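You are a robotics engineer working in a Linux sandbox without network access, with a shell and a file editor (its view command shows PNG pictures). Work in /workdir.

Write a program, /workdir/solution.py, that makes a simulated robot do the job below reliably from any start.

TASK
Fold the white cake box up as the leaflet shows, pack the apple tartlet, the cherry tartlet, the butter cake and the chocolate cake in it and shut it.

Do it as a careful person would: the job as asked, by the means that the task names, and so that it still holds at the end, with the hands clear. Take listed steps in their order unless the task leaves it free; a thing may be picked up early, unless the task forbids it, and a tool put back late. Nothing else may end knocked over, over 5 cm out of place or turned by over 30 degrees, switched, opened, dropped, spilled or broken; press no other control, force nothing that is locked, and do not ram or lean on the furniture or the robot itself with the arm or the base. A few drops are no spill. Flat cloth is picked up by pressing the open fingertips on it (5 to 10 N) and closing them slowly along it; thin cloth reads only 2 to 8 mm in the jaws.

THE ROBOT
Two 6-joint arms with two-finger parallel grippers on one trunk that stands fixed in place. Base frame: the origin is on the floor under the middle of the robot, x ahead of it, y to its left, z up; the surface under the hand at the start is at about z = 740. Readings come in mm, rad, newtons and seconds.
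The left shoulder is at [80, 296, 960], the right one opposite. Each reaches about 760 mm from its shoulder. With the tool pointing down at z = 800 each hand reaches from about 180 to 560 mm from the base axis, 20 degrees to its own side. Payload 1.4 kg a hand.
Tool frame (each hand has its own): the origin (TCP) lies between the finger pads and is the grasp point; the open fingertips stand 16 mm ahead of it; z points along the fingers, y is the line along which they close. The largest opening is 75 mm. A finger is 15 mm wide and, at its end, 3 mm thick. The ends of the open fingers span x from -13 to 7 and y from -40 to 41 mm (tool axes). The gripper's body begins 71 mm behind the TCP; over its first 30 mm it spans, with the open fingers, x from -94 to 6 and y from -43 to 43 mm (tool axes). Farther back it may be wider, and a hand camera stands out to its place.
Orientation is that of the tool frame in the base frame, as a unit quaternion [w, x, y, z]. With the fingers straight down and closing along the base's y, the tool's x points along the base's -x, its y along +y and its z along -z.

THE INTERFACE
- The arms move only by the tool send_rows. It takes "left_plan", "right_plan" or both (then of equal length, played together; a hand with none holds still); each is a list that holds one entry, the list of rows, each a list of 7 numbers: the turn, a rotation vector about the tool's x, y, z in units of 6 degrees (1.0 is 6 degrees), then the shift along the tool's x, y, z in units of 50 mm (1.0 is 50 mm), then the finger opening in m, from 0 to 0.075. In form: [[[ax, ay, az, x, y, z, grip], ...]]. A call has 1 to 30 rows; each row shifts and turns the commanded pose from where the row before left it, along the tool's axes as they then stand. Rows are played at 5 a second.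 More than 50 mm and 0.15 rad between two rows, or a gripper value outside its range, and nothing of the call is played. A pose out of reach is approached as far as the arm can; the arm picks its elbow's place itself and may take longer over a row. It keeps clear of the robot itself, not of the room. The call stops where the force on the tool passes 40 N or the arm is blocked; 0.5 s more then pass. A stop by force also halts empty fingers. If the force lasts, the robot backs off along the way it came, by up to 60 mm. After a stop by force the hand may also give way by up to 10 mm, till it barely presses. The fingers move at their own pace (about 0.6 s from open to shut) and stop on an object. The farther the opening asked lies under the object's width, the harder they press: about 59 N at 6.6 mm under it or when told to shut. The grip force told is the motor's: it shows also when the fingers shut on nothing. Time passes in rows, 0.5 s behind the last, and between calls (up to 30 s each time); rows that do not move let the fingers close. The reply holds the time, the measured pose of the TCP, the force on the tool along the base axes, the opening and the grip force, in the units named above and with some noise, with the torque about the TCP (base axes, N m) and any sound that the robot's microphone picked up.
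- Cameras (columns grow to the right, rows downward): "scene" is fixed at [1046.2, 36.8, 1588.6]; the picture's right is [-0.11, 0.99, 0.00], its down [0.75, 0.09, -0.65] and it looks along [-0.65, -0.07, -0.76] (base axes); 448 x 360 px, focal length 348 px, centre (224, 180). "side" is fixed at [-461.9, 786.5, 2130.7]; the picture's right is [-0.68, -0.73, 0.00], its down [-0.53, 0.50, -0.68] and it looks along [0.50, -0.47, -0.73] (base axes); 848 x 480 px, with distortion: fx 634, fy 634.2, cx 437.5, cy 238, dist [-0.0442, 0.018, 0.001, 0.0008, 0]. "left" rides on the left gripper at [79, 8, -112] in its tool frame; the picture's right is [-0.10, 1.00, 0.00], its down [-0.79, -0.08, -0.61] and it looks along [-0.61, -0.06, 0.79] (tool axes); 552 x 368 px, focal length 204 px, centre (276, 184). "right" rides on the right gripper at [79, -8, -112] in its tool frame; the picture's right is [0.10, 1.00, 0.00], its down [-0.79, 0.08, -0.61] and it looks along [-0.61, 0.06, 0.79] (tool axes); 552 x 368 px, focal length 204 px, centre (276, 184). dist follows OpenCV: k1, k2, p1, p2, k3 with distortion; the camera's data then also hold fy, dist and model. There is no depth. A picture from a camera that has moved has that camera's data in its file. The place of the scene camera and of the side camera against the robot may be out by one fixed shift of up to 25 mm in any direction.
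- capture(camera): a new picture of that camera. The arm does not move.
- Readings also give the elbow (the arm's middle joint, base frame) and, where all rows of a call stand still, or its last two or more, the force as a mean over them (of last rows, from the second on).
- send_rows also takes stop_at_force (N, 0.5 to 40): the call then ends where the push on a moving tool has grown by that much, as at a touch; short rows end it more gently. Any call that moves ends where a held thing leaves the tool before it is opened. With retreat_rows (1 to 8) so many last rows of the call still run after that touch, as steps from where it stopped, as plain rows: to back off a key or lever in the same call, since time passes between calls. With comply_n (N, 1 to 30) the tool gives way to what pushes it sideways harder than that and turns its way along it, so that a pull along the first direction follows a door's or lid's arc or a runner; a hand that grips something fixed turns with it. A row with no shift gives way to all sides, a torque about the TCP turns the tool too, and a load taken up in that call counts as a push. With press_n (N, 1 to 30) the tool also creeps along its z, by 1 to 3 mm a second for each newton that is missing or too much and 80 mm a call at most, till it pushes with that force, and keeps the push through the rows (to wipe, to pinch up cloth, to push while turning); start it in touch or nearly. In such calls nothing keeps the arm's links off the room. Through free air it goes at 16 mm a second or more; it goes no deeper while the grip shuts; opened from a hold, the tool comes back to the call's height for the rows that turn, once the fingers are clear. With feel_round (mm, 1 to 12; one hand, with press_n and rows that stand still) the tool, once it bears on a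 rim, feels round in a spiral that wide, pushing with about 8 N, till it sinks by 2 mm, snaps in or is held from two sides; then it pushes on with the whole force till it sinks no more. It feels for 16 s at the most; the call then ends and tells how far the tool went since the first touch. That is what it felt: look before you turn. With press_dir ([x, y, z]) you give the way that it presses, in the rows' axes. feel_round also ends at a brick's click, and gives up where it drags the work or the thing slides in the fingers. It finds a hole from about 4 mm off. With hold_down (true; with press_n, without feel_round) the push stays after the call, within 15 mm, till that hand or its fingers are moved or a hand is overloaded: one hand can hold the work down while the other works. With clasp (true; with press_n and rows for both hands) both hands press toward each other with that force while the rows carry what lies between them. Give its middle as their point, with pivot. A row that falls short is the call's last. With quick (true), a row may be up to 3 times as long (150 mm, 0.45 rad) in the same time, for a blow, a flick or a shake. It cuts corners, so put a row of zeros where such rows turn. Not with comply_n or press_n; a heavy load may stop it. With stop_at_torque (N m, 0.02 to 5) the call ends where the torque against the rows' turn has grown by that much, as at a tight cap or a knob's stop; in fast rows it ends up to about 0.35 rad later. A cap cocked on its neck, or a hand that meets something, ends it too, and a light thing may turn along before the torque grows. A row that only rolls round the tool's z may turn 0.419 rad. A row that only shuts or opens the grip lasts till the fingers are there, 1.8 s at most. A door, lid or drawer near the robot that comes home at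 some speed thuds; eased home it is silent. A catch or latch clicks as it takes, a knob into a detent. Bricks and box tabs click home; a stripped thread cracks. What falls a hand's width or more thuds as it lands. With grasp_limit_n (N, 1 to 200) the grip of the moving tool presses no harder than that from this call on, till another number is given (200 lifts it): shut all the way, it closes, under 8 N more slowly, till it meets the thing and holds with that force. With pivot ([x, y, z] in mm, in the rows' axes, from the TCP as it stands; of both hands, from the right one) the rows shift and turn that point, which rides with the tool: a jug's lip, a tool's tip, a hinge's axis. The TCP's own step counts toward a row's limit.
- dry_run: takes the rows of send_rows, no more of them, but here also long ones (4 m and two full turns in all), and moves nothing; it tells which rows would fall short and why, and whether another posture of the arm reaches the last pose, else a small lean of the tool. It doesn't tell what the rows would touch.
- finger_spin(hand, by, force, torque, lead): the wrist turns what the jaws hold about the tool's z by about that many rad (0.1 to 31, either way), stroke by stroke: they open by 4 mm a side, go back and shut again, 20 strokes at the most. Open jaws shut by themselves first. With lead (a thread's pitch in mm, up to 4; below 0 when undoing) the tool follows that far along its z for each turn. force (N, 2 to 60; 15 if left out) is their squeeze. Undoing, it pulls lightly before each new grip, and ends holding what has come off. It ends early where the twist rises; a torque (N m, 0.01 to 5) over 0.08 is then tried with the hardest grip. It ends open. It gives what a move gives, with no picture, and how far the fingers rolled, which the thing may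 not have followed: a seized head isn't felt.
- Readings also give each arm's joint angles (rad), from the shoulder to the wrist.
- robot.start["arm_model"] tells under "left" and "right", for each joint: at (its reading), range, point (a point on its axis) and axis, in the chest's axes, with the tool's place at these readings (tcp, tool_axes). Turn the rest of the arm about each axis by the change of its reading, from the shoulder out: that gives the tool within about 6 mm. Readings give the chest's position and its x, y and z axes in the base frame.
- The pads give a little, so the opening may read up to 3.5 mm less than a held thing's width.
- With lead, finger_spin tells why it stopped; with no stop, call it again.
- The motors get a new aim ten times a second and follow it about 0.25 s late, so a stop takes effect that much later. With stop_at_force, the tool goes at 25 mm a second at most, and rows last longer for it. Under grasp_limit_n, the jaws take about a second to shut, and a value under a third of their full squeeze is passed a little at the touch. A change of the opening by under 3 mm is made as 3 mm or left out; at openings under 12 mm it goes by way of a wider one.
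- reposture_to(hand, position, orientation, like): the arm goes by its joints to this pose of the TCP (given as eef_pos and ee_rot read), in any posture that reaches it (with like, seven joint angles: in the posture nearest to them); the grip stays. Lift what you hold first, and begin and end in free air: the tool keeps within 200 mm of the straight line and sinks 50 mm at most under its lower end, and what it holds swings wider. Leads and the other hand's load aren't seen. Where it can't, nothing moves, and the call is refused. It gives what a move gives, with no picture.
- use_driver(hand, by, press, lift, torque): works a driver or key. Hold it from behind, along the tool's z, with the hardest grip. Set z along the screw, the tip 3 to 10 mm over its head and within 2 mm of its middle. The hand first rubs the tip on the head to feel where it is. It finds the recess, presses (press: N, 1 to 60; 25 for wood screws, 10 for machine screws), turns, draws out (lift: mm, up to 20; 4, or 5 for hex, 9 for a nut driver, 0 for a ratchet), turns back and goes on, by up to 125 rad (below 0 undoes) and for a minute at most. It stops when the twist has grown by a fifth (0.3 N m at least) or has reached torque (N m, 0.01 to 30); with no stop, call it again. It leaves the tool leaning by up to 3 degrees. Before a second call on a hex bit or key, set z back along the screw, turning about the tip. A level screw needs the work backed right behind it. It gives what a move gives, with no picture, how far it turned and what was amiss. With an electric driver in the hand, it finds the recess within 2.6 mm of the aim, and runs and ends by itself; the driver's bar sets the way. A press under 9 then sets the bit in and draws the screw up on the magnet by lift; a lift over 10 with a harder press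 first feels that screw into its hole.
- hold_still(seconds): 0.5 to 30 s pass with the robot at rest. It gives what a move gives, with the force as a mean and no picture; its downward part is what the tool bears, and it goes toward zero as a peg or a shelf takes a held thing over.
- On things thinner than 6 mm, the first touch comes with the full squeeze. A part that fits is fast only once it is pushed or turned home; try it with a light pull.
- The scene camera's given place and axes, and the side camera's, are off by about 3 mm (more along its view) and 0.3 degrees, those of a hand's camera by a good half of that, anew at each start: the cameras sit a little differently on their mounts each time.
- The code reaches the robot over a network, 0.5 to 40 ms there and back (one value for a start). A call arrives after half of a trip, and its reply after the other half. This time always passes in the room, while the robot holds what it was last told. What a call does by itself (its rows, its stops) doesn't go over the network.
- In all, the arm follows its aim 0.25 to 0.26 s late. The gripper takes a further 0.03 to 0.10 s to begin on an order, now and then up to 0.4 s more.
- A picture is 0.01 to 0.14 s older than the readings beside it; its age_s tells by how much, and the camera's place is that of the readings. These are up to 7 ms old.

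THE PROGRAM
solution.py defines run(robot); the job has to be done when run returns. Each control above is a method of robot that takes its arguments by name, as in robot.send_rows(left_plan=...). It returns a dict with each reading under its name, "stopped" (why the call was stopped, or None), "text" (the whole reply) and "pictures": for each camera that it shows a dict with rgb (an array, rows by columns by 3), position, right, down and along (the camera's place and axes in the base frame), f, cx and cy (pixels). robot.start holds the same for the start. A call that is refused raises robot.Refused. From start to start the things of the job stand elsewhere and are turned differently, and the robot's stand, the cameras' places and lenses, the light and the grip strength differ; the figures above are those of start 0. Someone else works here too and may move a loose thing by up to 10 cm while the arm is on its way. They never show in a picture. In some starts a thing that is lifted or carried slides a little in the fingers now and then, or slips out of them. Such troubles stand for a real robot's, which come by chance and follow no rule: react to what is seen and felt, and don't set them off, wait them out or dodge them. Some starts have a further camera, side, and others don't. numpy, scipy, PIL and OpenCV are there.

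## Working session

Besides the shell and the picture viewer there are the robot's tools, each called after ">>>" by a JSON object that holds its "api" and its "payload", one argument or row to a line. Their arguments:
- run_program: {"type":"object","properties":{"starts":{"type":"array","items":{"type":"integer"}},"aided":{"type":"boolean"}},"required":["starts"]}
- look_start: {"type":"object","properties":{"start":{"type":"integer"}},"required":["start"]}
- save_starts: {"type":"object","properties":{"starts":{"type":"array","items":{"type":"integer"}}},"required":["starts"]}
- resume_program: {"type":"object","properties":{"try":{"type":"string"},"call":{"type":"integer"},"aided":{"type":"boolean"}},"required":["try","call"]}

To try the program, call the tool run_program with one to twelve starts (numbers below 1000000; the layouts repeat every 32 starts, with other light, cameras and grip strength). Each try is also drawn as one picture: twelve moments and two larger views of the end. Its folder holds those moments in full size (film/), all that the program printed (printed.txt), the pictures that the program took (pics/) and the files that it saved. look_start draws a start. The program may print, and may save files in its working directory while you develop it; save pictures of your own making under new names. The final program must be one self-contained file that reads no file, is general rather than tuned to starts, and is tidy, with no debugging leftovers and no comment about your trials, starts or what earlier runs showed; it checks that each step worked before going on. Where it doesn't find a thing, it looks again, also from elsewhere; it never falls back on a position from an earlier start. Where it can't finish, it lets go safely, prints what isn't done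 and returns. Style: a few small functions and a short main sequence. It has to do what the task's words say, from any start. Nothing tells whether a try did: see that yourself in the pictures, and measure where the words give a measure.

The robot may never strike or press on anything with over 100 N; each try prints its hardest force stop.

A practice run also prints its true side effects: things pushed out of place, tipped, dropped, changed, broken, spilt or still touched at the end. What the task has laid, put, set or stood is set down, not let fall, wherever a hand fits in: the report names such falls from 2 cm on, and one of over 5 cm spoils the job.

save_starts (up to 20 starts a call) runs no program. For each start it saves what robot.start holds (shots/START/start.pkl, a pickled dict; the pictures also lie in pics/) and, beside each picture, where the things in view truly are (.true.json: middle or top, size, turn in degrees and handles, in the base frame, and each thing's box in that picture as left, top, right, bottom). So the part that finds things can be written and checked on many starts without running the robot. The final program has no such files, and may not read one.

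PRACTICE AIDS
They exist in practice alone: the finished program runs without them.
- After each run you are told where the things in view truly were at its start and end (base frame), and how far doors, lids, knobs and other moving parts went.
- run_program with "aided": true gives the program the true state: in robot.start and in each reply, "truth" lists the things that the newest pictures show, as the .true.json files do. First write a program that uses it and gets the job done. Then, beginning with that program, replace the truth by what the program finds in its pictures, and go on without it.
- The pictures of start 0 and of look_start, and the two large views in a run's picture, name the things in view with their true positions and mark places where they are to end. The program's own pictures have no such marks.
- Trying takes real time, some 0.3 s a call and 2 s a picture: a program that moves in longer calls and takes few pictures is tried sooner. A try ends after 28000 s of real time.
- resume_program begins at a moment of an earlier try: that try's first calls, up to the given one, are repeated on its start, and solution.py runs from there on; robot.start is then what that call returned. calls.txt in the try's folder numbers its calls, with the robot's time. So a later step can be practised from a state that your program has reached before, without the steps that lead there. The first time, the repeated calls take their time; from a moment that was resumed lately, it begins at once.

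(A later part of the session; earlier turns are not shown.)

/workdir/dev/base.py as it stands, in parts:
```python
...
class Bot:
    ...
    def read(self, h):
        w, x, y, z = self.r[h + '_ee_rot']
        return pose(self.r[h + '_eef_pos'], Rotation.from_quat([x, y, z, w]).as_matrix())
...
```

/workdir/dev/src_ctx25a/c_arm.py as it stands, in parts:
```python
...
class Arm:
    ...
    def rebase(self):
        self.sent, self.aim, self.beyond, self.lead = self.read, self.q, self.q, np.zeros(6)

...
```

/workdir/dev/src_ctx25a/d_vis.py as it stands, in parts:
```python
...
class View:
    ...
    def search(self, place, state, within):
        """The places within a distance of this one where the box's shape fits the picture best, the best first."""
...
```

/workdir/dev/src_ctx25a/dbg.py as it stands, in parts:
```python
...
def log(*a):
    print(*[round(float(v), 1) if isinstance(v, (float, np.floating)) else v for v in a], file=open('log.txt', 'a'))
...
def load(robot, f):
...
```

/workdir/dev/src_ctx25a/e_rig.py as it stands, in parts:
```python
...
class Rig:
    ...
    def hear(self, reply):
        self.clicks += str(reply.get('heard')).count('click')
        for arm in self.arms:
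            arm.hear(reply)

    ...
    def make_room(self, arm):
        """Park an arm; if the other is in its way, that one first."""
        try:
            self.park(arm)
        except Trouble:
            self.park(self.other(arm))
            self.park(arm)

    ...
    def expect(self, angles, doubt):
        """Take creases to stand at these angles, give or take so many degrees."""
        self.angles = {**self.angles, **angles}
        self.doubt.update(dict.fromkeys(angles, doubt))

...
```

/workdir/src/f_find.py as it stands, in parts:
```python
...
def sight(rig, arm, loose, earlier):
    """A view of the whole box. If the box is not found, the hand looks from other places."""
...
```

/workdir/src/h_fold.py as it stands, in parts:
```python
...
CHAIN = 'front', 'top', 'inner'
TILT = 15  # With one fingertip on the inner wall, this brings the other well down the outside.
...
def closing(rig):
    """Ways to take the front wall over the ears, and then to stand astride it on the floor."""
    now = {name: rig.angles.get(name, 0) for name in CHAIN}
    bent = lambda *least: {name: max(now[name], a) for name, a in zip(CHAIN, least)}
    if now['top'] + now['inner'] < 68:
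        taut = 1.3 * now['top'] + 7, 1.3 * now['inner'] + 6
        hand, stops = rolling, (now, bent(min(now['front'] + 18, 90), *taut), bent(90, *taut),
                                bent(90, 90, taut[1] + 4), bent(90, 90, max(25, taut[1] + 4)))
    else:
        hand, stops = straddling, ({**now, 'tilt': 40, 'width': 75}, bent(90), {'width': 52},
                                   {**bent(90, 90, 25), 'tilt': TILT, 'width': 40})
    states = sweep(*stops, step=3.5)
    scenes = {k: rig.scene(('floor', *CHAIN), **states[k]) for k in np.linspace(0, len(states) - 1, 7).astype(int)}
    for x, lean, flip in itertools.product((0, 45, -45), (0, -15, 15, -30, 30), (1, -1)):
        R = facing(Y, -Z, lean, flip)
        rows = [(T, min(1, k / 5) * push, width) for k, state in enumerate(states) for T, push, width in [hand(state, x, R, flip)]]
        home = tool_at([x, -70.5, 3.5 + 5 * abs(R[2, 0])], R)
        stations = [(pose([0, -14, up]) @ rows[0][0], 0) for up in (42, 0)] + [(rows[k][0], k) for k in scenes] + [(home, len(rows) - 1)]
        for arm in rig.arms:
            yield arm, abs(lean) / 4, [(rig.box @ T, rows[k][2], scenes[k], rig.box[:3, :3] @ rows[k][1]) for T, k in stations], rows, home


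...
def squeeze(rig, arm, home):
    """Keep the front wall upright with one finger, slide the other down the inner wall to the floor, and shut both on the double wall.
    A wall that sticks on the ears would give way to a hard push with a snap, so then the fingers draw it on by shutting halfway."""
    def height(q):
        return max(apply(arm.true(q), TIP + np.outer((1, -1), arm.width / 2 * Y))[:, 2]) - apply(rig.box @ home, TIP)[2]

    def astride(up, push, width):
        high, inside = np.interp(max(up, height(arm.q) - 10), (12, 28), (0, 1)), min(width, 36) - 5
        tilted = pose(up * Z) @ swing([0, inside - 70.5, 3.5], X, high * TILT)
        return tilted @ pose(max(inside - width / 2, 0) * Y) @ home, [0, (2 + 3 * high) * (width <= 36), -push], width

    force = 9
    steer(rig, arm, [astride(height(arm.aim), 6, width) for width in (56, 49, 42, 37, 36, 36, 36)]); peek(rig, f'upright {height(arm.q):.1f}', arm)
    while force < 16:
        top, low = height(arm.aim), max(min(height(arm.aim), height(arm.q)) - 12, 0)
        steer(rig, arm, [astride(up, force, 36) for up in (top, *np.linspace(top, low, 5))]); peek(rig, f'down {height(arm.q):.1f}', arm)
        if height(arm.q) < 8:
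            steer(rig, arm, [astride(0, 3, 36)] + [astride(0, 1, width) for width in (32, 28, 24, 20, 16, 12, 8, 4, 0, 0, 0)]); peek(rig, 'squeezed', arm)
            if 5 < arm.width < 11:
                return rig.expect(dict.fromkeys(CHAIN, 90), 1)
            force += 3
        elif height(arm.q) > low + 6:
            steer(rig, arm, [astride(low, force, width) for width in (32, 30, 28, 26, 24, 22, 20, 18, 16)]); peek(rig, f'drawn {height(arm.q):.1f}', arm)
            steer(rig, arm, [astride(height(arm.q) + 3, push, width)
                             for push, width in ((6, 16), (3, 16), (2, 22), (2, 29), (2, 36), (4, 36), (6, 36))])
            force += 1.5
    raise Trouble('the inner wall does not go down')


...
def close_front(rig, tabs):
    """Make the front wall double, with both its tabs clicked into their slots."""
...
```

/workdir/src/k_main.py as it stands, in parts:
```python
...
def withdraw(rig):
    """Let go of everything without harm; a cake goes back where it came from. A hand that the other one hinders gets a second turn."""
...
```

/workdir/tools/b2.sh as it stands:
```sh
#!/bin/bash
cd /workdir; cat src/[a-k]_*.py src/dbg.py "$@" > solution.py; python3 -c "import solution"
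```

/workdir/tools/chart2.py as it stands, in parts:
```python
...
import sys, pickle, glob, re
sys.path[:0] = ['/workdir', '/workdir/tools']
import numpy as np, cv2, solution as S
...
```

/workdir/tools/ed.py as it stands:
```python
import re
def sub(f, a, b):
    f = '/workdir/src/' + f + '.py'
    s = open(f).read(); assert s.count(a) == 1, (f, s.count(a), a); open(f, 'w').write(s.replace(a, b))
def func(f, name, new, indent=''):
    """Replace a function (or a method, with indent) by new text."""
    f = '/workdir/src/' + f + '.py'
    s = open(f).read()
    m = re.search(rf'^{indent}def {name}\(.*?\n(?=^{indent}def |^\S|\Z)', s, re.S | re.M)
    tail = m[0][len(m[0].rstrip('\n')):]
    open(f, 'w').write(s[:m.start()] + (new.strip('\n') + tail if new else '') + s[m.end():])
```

```bash
cd /workdir; cut -c1-230 runs/109_start4183/log.txt; cat > /tmp/st.py <<'E'
import glob,re,collections
n=collections.Counter()
for d in sorted(glob.glob('/workdir/runs/[01]*_*')):
    if int(d.split('/')[-1][:3])<79: continue
    try: L=open(d+'/log.txt').read().splitlines()
    except: continue
    for k,l in enumerate(L):
        if m:=re.search(r' standing (\d)',l):
            j=k-1; seats=[]
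            while ' seated ' in L[j] or L[j].startswith(('STOP','SHORT')):
                if ' seated ' in L[j]: seats.insert(0,L[j])
                j-=1
            lk=next((x for x in L[k:k+30] if ' locked ' in x),'')
            lk=re.search(r'locked (\d)',lk)
            n[len(seats),m[1],lk and lk[1]]+=1
            if len(seats)>=3 or m[1]<'2':
                print(d.split('/')[-1],m[1],lk and lk[1],re.search(r'\| (\[.*?\])',l)[1],[(re.search(r'top=([\d.]+)',s)or'  ')[1]+'/'+(re.search(r'inn=([\d.]+)',s)or'  ')[1] for s in seats],re.search(r'off (\[.*?\])',seats[-1])[1] if seats else '')
print(sorted(n.items(),key=str))
E
python3 /tmp/st.py
```

```text
 330 start off [0. 0. 0.] [0. 0. 0.] F [ 0.9  1.  -0.5] w 0.0 39.4 oF [ 1.2 -0.  -0.1] | [350.  -2. 742. -11.   0.] fro=89.7 inn=107.4 lbe=90.9 lfe=89.6 ls=88.3 rbe=90.9 rfe=89.6 rs=88.3 top=70.2
 331 start off [0. 0. 0.] [0. 0. 0.] F [ 0.9  1.  -0.5] w 0.0 39.4 oF [ 1.2 -0.  -0.1] | [350.  -2. 742. -11.   0.] fro=89.7 inn=107.4 lbe=90.9 lfe=89.6 ls=88.3 rbe=90.9 rfe=89.6 rs=88.3 top=70.2
  look334 233 250 296 [-3.5 -2.1 -2.5 -0.  -0.8  0.3] fro:90~1/90 top:90~8/70 inn:90~8/107 
  look336 63 67 84 [-0.5  1.5  1.6 -0.1 -0.  -0.1] top:90~8/70 inn:90~8/107 
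  look340 195 217 263 [-0.3  1.9  1.  -0.   0.   0.1] fro:90~1/90 top:87~7/70 inn:90~8/107 
  look342 124 132 134 [-0.1 -0.  -0.5  0.1 -0.2  0.1] top:87~7/70 inn:90~8/0 
survey [346.    6.2 -10.3] [350.  -2. 742. -11.   0.] low 2 tall 4
SAVED stuck at call 344
 347 close off [2.4 2.9 5.5] [ 0.9 -0.5  0.3] F [-0.7 -1.2 -0.2] w 75.1 0.0 oF [ 1.5 -0.3  0.1] | [350.  -2. 742. -11.   0.] fro=89.7 inn=107.4 lbe=90.9 lfe=89.6 ls=88.3 rbe=90.9 rfe=89.6 rs=88.3 top=70.2
 349 close off [2.3 1.  2.2] [ 0.5 -0.2  0.2] F [ 0.7  1.7 -0.4] w 75.1 0.1 oF [0.4 0.5 0.8] | [350.  -2. 742. -11.   0.] fro=89.7 inn=107.4 lbe=90.9 lfe=89.6 ls=88.3 rbe=90.9 rfe=89.6 rs=88.3 top=70.2
 351 close off [-0.4  0.1  3.2] [ 0.5 -0.4  0.4] F [-0.2  0.2 -0.4] w 75.1 0.0 oF [ 0.3 -1.1  0.5] | [350.  -2. 742. -11.   0.] fro=89.7 inn=107.4 lbe=90.9 lfe=89.6 ls=88.3 rbe=90.9 rfe=89.6 rs=88.3 top=70.2
079_start2016 2 2 [471.  66. 742. -80.   0.] ['73.3/106.9', '75.1/105.3', '75.8/104.5', '80.7/99.8'] [ 4.  -1.3 -8.7]
079_start2049 2 2 [391. -17. 742. -39.   0.] ['77.5/102.9', '79.2/101.2', '80.1/100.4'] [-2.6 -3.3 -2. ]
079_start2149 2 2 [ 411.   46.  742. -141.    0.] ['74.3/106.0', '75.6/104.7', '76.7/103.6', '80.9/99.5'] [ 2.3  0.5 -6.1]
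079_start2251 2 2 [436.   5. 742. -50.   0.] ['73.5/106.8', '74.9/105.4', '76.4/104.0', '78.2/102.2', '79.3/101.2', '80.2/100.2'] [0.5 2.6 3.8]
079_start2317 2 2 [426.  -2. 742. -50.   0.] ['74.9/105.4', '76.2/104.1', '77.1/103.3', '79.1/101.3', '79.5/100.9', '80.1/100.3'] [4.  2.6 5. ]
079_start2397 2 2 [ 396.  -39.  742. -139.    0.] ['78.4/102.0', '78.9/101.5', '81.0/99.5'] [-3.5 -3.1 -4.8]
083_start2251 2 2 [438.   3. 742. -50.   0.] ['75.4/104.8', '77.1/103.2', '77.4/102.9', '78.9/101.5', '79.2/101.2', '80.0/100.5'] [-2.4  4.1  4.7]
083_start2406 2 2 [ 414.   -3.  742. -130.    0.] ['78.0/102.4', '79.2/101.3', '79.9/100.5', '80.4/100.1'] [-0.8 -0.5  4.3]
083_start2478 2 2 [467.  66. 742. -78.   0.] ['76.8/103.5', '77.0/103.4', '76.5/103.9', '80.8/99.6'] [ 0.3 -1.8 -6.3]
083_start2511 2 2 [450.  46. 742. -80.   0.] ['73.0/107.2', '74.7/105.6', '80.6/99.8'] [ 4.3 -5.5 -8.6]
083_start2546 0 2 [487.  66. 742. -79.   0.] ['73.4/106.8', '73.4/106.8', '73.4/106.9', '77.8/102.5', '76.8/103.6', '76.6/103.7'] [4.  5.7 2.4]
083_start2583 2 2 [339. -15. 742. -12.   0.] ['73.1/107.1', '73.4/106.9', '80.8/99.7'] [ 3.4 -6.1 -2.9]
083_start2619 2 2 [403. -12. 742. -39.   0.] ['73.2/107.1', '75.7/104.6', '80.9/99.6'] [ 2.  -0.3 -3.3]
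083_start2654 2 2 [382.  48. 742. -40.   0.] ['76.0/104.3', '77.8/102.6', '79.2/101.2', '80.2/100.2'] [0.7 0.4 0.9]
090_start5010 2 2 [414.  89. 742. -30.   0.] ['76.6/103.7', '76.4/104.0', '77.2/103.2', '81.3/99.2'] [ 1.7 -1.  -8.3]
090_start5033 2 2 [400.  -5. 741. -30.   0.] ['73.8/106.5', '76.3/104.1', '77.4/103.0', '81.2/99.3'] [ 1.9 -3.3 -6.2]
090_start5038 2 2 [466.  65. 742. -78.   0.] ['73.9/106.3', '75.0/105.3', '75.9/104.5', '77.1/103.3', '80.0/100.4'] [ 3.2 -3.4 -3.3]
090_start5044 2 2 [419. -11. 742. -51.   0.] ['75.4/104.9', '76.3/104.0', '77.6/102.8', '80.2/100.2'] [0.2 0.6 5.5]
090_start5052 2 2 [391. -14. 742. -39.   0.] ['72.4/107.8', '73.9/106.3', '76.2/104.1', '80.4/100.1'] [1.5 0.3 3.9]
090_start5061 2 2 [ 402.   42.  742. -142.    0.] ['75.0/105.3', '76.5/103.9', '79.9/100.5'] [ 1.  -4.2 -1.1]
090_start5064 0 None [462.  42. 743. -49.   1.] ['4.4/ ', '4.9/1.9', ' / ', '9.7/ ', '2.4/ ', '12.4/ '] [1.8 6.6 6.6]
090_start5064 0 None [507.  67. 744. -47.   1.] ['5.7/ ', '3.1/ ', '2.3/ ', '10.7/ ', '9.5/ ', ' / '] [-2.3  9.4  9.2]
090_start5064 0 None [415.  16. 743. -29.   1.] [' / ', '10.7/ ', '9.9/ ', '1.9/ ', '10.7/ ', ' / '] [4.1 7.3 9. ]
090_start5064 0 None [429.  29. 743. -28.   1.] [' / ', '2.8/1.8', '10.0/ ', ' / ', ' / ', '1.7/ '] [7.  2.6 8.9]
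090_start5078 2 2 [387. -27. 742. -40.   0.] ['75.9/104.4', '76.9/103.5', '80.8/99.6'] [-0.1 -4.7 -3. ]
090_start5086 2 2 [366.  23. 742. -30.   0.] ['74.1/106.2', '75.5/104.8', '76.7/103.7', '78.9/101.6', '79.3/101.1', '80.2/100.2'] [2.7 1.9 0.3]
091_start5064 0 None [441.  26. 774. -30.   8.] [' /7.0', ' /8.4', ' /6.6', ' /7.8', ' /7.3', '11.3/12.2'] [4.3 8.1 7. ]
096_start5064 2 2 [416.   7. 742. -51.   0.] ['77.6/102.7', '78.8/101.6', '79.6/100.9', '80.2/100.2'] [5.1 2.3 1. ]
097_start5101 2 2 [417.   4. 742. -50.   0.] ['74.0/106.2', '75.9/104.4', '77.5/102.9', '79.2/101.3', '79.8/100.6', '80.2/100.2'] [3.2 0.3 4.3]
097_start5110 2 2 [384. -24. 742. -40.   0.] ['72.4/107.8', '72.5/107.7', '72.2/108.0', '74.8/105.5', '80.8/99.7'] [-0.9 -3.7 -2.9]
097_start5119 2 2 [ 424.   88.  742. -139.    0.] ['75.3/105.0', '76.4/104.0', '77.2/103.2', '78.7/101.7', '80.5/99.9'] [ 0.8 -5.1 -6.6]
097_start5128 2 2 [421.  -1. 742. -51.   0.] ['73.7/106.6', '75.9/104.4', '77.3/103.1', '79.8/100.6', '80.4/100.1'] [1.2 0.5 0.6]
097_start5137 2 2 [416.   1. 742. -49.   0.] ['73.8/106.4', '76.5/103.9', '80.0/100.4'] [ 4.1 -1.4 -4. ]
097_start5155 2 2 [407. -49. 742. -40.   0.] ['73.8/106.4', '77.2/103.2', '78.9/101.6', '80.3/100.2'] [ 1.6 -0.2  2.1]
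097_start5164 2 2 [417. -57. 742. -61.   0.] ['72.7/107.5', '73.3/107.0', '81.2/99.2'] [ 1.8 -3.4 -0.4]
097_start5182 2 2 [387.  41. 742. -41.   0.] ['75.5/104.8', '79.6/100.8', '79.8/100.6'] [ 2.8 -1.  -1.2]
097_start5191 2 2 [410.   0. 741. -51.   0.] ['72.3/107.9', '75.5/104.9', '76.8/103.5', '81.2/99.2'] [ 2.5  0.9 -8.8]
097_start5200 2 2 [424.  -6. 742. -50.   0.] ['73.9/106.3', '74.9/105.5', '75.7/104.6', '77.6/102.8', '78.7/101.8', '80.7/99.8'] [  3.   -1.6 -10.2]
107_start3424 2 2 [438. 116. 742. -82.   0.] ['77.0/103.4', '78.1/102.3', '79.1/101.3', '80.2/100.2'] [ 2.6  1.3 -0.5]
107_start3490 2 2 [412.   3. 742. -50.   0.] ['76.2/104.2', '77.3/103.1', '78.0/102.4', '79.4/101.1', '80.1/100.4'] [ 1.9 -0.7 -3.8]
107_start4084 2 2 [416.   0. 742. -52.   0.] ['72.9/107.3', '76.3/104.1', '77.4/103.0', '80.2/100.2'] [ 2.5 -2.  -1.7]
[((1, '2', '2'), 6), ((2, '2', '2'), 15), ((3, '2', '2'), 10), ((4, '2', '2'), 14), ((5, '2', '2'), 5), ((6, '0', '2'), 1), ((6, '0', None), 5), ((6, '2', '2'), 6)]
```

```bash
cd /workdir; cat > /tmp/adopt.py <<'E'
def adopt(robot, f='107_start4183/329'):
    rig = load(robot, f)
    for arm in rig.arms:
        arm.hear(robot.start); arm.rebase(); arm.grip = arm.width
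    rig.expect(dict.fromkeys(CHAIN, 90), 1); rig.holder = None
    rig.place = np.array([350., -2, -11]); rig.cover[:3, :3] += np.diag([25, 25, 4])
    rig.make_room(rig.arms[1]); sight(rig, rig.arms[0], (), [])
    return rig
E
cp /tmp/adopt.py dev/adopt.py; cat > /tmp/probe.py <<'E'
def run(robot):
    rig = adopt(robot); rig.tries = 1
    try: close_front(rig, 'tabs')
    except Trouble as t: log('TROUBLE', t); withdraw(rig)
E
tools/b2.sh dev/adopt.py /tmp/probe.py
```

```text
(no output)
```

>>> {"api": "resume_program", "payload": {
  "try": "106_start4183",
  "call": 291,
  "aided": true
}}

```text
start 4183: the program ran to its end; ended at 819 s after 51 calls; force stops 0; side effects: none; picture: runs/110_start4183/film.png
truly, at the start (base frame, mm): white cake box middle [490.0, 160.0, 741.0], turned -43.0 degrees; apple tartlet middle [432.0, 404.0, 757.0], turned -39.0 degrees; white cake box inside top [491.0, 162.0, 743.0], turned -43.0 degrees; cherry tartlet middle [486.0, 471.0, 757.0], turned 1.0 degrees; butter cake middle [512.0, -252.0, 757.0], turned -158.0 degrees; chocolate cake middle [439.0, -298.0, 757.0], turned -118.0 degrees; white cake box left front ear middle [341.0, 163.0, 741.0], turned to -0.0 degrees (shut 90.0, open 0.0); white cake box left side middle [409.0, 236.0, 741.0], turned to 0.0 degrees (shut 90.0, open 0.0); white cake box front wall middle [423.0, 89.0, 741.0], turned to -0.0 degrees (shut 90.0, open 0.0); white cake box wall top middle [404.0, 70.0, 741.0], turned to -0.0 degrees (shut 90.0, open 0.0); white cake box left back ear middle [476.0, 307.0, 741.0], turned to 0.0 degrees (shut 90.0, open 0.0); white cake box inner wall middle [386.0, 50.0, 741.0], turned to 0.0 degrees (shut 90.0, open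 0.0); cake board middle [476.0, -275.0, 744.0], turned 122.0 degrees; white cake box back wall middle [556.0, 232.0, 741.0], turned to -0.0 degrees (shut 90.0, open 0.0); tartlet board middle [459.0, 438.0, 744.0], turned -39.0 degrees; white cake box left lid wing middle [549.0, 370.0, 741.0], turned to 0.0 degrees (shut 90.0, open 0.0)
truly, at the end (base frame, mm): white cake box middle [345.0, 0.0, 742.0], turned -10.0 degrees; apple tartlet middle [432.0, 404.0, 757.0], turned -39.0 degrees; white cake box inside top [346.0, 1.0, 743.0], turned -10.0 degrees; cherry tartlet middle [486.0, 471.0, 757.0], turned 1.0 degrees; butter cake middle [512.0, -252.0, 757.0], turned -158.0 degrees; chocolate cake middle [439.0, -298.0, 757.0], turned -118.0 degrees; white cake box inner wall middle [329.0, -91.0, 802.0], turned to 67.7 degrees (shut 90.0, open 0.0); white cake box left back ear middle [294.0, 80.0, 769.0], turned to 90.7 degrees (shut 90.0, open 0.0); white cake box back wall middle [362.0, 96.0, 742.0], turned to -0.0 degrees (shut 90.0, open 0.0); white cake box wall top middle [327.0, -104.0, 781.0], turned to 10.1 degrees (shut 90.0, open 0.0); white cake box right back ear middle [419.0, 58.0, 768.0], turned to 90.8 degrees (shut 90.0, open 0.0); white cake box front wall middle [330.0, -88.0, 760.0], turned to 51.3 degrees (shut 90.0, open 0.0); white cake box right front ear middle [392.0, -82.0, 768.0], turned to 87.3 degrees (shut 90.0, open 0.0); white cake box left front ear middle [272.0, -61.0, 770.0], turned to 87.3 degrees (shut 90.0, open 0.0); white cake box left side middle [256.0, 15.0, 765.0], turned to 79.5 degrees (shut 90.0, open 0.0); white cake box lid middle [378.0, 187.0, 742.0], turned to -0.0 degrees (shut 90.0, open 0.0)
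truly, parts that move: white cake box left front ear turns from 90 (shut) to 0 (open) degrees: -0 at the start, -0 to 90 on the way, 87.3 at the end; white cake box left side turns from 90 (shut) to 0 (open) degrees: 0 at the start, 0 to 88.3 on the way, 79.5 at the end; white cake box front wall turns from 90 (shut) to 0 (open) degrees: -0 at the start, -0 to 90.5 on the way, 51.3 at the end; white cake box wall top turns from 90 (shut) to 0 (open) degrees: -0 at the start, -7.5 to 70.2 on the way, 10.1 at the end; white cake box left back ear turns from 90 (shut) to 0 (open) degrees: 0 at the start, 0 to 90.9 on the way, 90.7 at the end; white cake box inner wall turns from 90 (shut) to 0 (open) degrees: 0 at the start, 0 to 114.4 on the way, 67.7 at the end; white cake box back wall turns from 90 (shut) to 0 (open) degrees: -0 at the start, -0 to -0 on the way, -0 at the end; white cake box left lid wing turns from 90 (shut) to 0 (open) degrees: 0 at the start, 0 to 1.2 on the way, 1.2 at the end
```

```bash
cd /workdir; cut -c1-230 runs/110_start4183/log.txt | sed -E 's/ (lbe|lfe|rbe|rfe|bac|lw|rw|ls|rs)=[-0-9.]+//g; s/ oF \[[^]]*\]//' | cut -c1-170
```

```text
  look331 234 250 299 [-3.1 -2.1 -2.3  0.  -0.8  0.4] top:90~1/70 inn:90~1/107 
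plan roll the front wall over ('right', 0.0) ('left', np.float64(9.2))
  look334 84 97 209 [-3.8 -1.3  3.8 -0.2  0.  -0.1] top:90~1/70 inn:90~1/107 
  look338 138 152 240 [ 0.5 -1.7 -0.7 -0.1  0.1 -0.1] top:90~1/70 inn:90~1/108 
 339 behind off [ 0.1 -2.1  3.4] [ 0.1 -0.6  0.1] F [-0.3 -0.6  0.2] w 75.1 0.2 | [350.  -3. 741. -12.   0.] fro=89.7 inn=107.5 top=69.9
   roll [0. 0. 0.] [90, 69, 108] on wall [ 78.  -43.1] off [0.  3.4] F [-2.9  2.4]
   roll [ 0.  -0.  -0.5] [90, 69, 108] on wall [ 65.3 -32.4] off [-0.2  2.3] F [-4.5 -0.2]
   roll [ 0.   0.  -0.8] [90, 56, 64] on wall [ 15.1 -17.8] off [-0.1 -1.8] F [-4.2  2.9]
   roll [ 0.   0.  -0.5] [88, 56, 64] on wall [10.  -6.6] off [-1.3 -7.1] F [-3.8  1.8]
 349 rolled off [ 0.1 -1.3 -7.1] [-0.3 -0.8  0.2] F [-1.2 -3.8  1.8] w 40.2 0.1 | [351.  -3. 741. -11.   0.] fro=88.4 inn=63.5 top=55.7
 351 upright 38.1 off [-0.8 -4.5 -9.8] [-1.4 -0.9  0.4] F [-2.5 -4.4 -0.4] w 44.3 46.5 | [351.  -3. 741. -11.   0.] fro=76.5 inn=108.6 top=-3.5
 353 down 36.6 off [-0.9 -5.3 10. ] [-1.5 -0.8  0.3] F [-0.9 -5.2 17. ] w 44.0 57.2 | [351.  -3. 741. -11.   0.] fro=76.3 inn=110.9 top=-5.3
 355 drawn 37.1 off [-0.3  3.5  7.6] [ 0.2 -0.7  0.3] F [-0.4 -3.  10.1] w 44.0 56.3 | [351.  -3. 741. -11.   0.] fro=75.2 inn=111.4 top=-5.2
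 358 down 36.8 off [-0.9 -4.6  9.9] [-1.2 -0.6  0.4] F [ 0.  -6.3 17.3] w 44.0 56.5 | [351.  -2. 741. -11.   0.] fro=76.8 inn=111.5 top=-6.8
 360 drawn 37.2 off [-0.2  3.6  7.4] [ 0.6 -0.6  0.3] F [ 1.1 -1.9 10.4] w 44.0 55.5 | [351.  -2. 741. -11.   0.] fro=74.8 inn=112.1 top=-6.0
 363 down 36.0 off [-1.5 -5.1  9.4] [-1.1 -0.4  0.2] F [-0.6 -5.4 19. ] w 43.7 55.6 | [351.  -2. 741. -11.   0.] fro=76.1 inn=112.7 top=-7.0
 365 drawn 36.5 off [-0.5  4.1  7. ] [ 0.5 -0.5  0.1] F [ 0.5 -2.3 13.1] w 43.7 54.9 | [351.  -2. 741. -11.   0.] fro=75.5 inn=113.3 top=-6.5
 368 down 35.5 off [-0.9 -4.7  9.4] [-1.  -0.4  0. ] F [-2.5 -7.5 19.5] w 43.5 54.0 | [351.  -2. 741. -11.   0.] fro=76.5 inn=113.3 top=-7.2
 370 drawn 35.3 off [-0.2  3.4  6.5] [ 0.5 -0.4 -0. ] F [-1.5 -2.8 13.8] w 43.5 53.8 | [351.  -2. 741. -11.   0.] fro=75.4 inn=113.8 top=-6.1
 373 down 34.6 off [-0.3 -5.   9.2] [-1.1 -0.2 -0. ] F [-2.6 -7.8 22. ] w 43.5 54.2 | [351.  -2. 741. -11.   0.] fro=76.8 inn=113.6 top=-6.9
 375 drawn 34.4 off [0.1 3.6 6.4] [ 0.6 -0.3 -0. ] F [ 0.9 -2.  13.9] w 43.5 53.5 | [351.  -2. 741. -11.   0.] fro=75.7 inn=114.4 top=-6.1
TROUBLE the inner wall does not go down
```

```bash
cd /workdir; python3 - <<'E'
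import sys; sys.path.insert(0,'/workdir/tools')
from ed import *
sub('h_fold',"for width in (56, 49, 42, 37, 36, 36, 36)])","for width in np.interp(range(7), (0, 3), (arm.grip, 36))])")
sub('h_fold',"'tilt': TILT, 'width': 40})","'tilt': TILT, 'width': 36})")
E
cat > /tmp/st.py <<'E'
import glob,re,numpy as np
rows=[]
for d in sorted(glob.glob('/workdir/runs/[01]*_*')):
    if int(d.split('/')[-1][:3])<66 or '5064' in d: continue
    try: L=open(d+'/log.txt').read().splitlines()
    except: continue
    prev=None;k=0
    for l in L:
        t=re.search(r'top=([\d.]+)',l)
        if ' squeezed ' in l and t: prev=float(t[1]);k=0
        if ' seated ' in l and t and prev and 60<prev<80:
            off=[float(a) for a in re.search(r'off \[([^\]]*)\]',l)[1].split()]
            w,g=map(float,re.search(r' w ([\d.]+) ([\d.]+)',l).groups())
            rows.append((k,prev,float(t[1])-prev,off[2],w,g,off[1],float(t[1])>=79.8)); prev=float(t[1]);k+=1
R=np.array(rows,float); np.set_printoptions(precision=1,suppress=True)
R=R[R[:,0]>0]
print('grip bins: n, dtop, offz, latched')
for lo,hi in ((0,9),(9,11),(11,13),(13,16),(16,20),(20,25),(25,70)):
    s=R[(R[:,5]>=lo)&(R[:,5]<hi)]
    if len(s): print(lo,hi,len(s),s[:,2].mean().round(1),s[:,3].mean().round(1),s[:,7].mean().round(2))
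print('offz bins')
for lo,hi in ((-20,-7),(-7,-4),(-4,-1),(-1,2),(2,20)):
    s=R[(R[:,3]>=lo)&(R[:,3]<hi)]
    if len(s): print(lo,hi,len(s),s[:,2].mean().round(1),s[:,5].mean().round(1),s[:,7].mean().round(2))
print('by stroke')
for k in range(1,6):
    s=R[R[:,0]==k]; print(k,len(s),s[:,2].mean().round(1),s[:,3].mean().round(1),s[:,5].mean().round(1),s[:,7].mean().round(2))
E
python3 /tmp/st.py
```

```text
grip bins: n, dtop, offz, latched
0 9 28 5.1 -5.4 0.86
9 11 20 4.7 -4.6 1.0
11 13 1 4.1 -5.1 0.0
16 20 2 1.8 -0.1 0.0
20 25 74 1.3 0.3 0.27
25 70 68 1.1 -1.1 0.1
offz bins
-20 -7 9 4.6 8.6 1.0
-7 -4 31 3.7 13.8 0.61
-4 -1 74 1.9 22.5 0.27
-1 2 53 1.6 24.2 0.21
2 20 26 1.3 23.1 0.46
by stroke
1 69 2.7 -2.1 21.4 0.23
2 53 1.9 -1.7 21.3 0.28
3 39 2.6 -1.3 19.5 0.56
4 20 1.1 -1.0 21.7 0.45
5 12 0.7 0.4 20.9 0.75
```

```bash
cd /workdir && cp dev/final_v1.py solution.py && md5sum solution.py dev/final_v1.py dev/final_v2.py && ls && wc -l src/*.py
```

```text
52379262c9ed54796a192a8e2a0caadc  solution.py
52379262c9ed54796a192a8e2a0caadc  dev/final_v1.py
67704e0ef99a856b5f118abcd8fcbf0d  dev/final_v2.py
dev
pics
runs
shots
solution.py
src
start0
tools
view
   139 src/a_geo.py
    77 src/b_box.py
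   169 src/c_arm.py
   198 src/d_vis.py
   121 src/dbg.py
   259 src/e_rig.py
   128 src/f_find.py
   262 src/g_plan.py
   341 src/h_fold.py
   104 src/i_pack.py
   143 src/j_shut.py
    66 src/k_main.py
  2007 total
```

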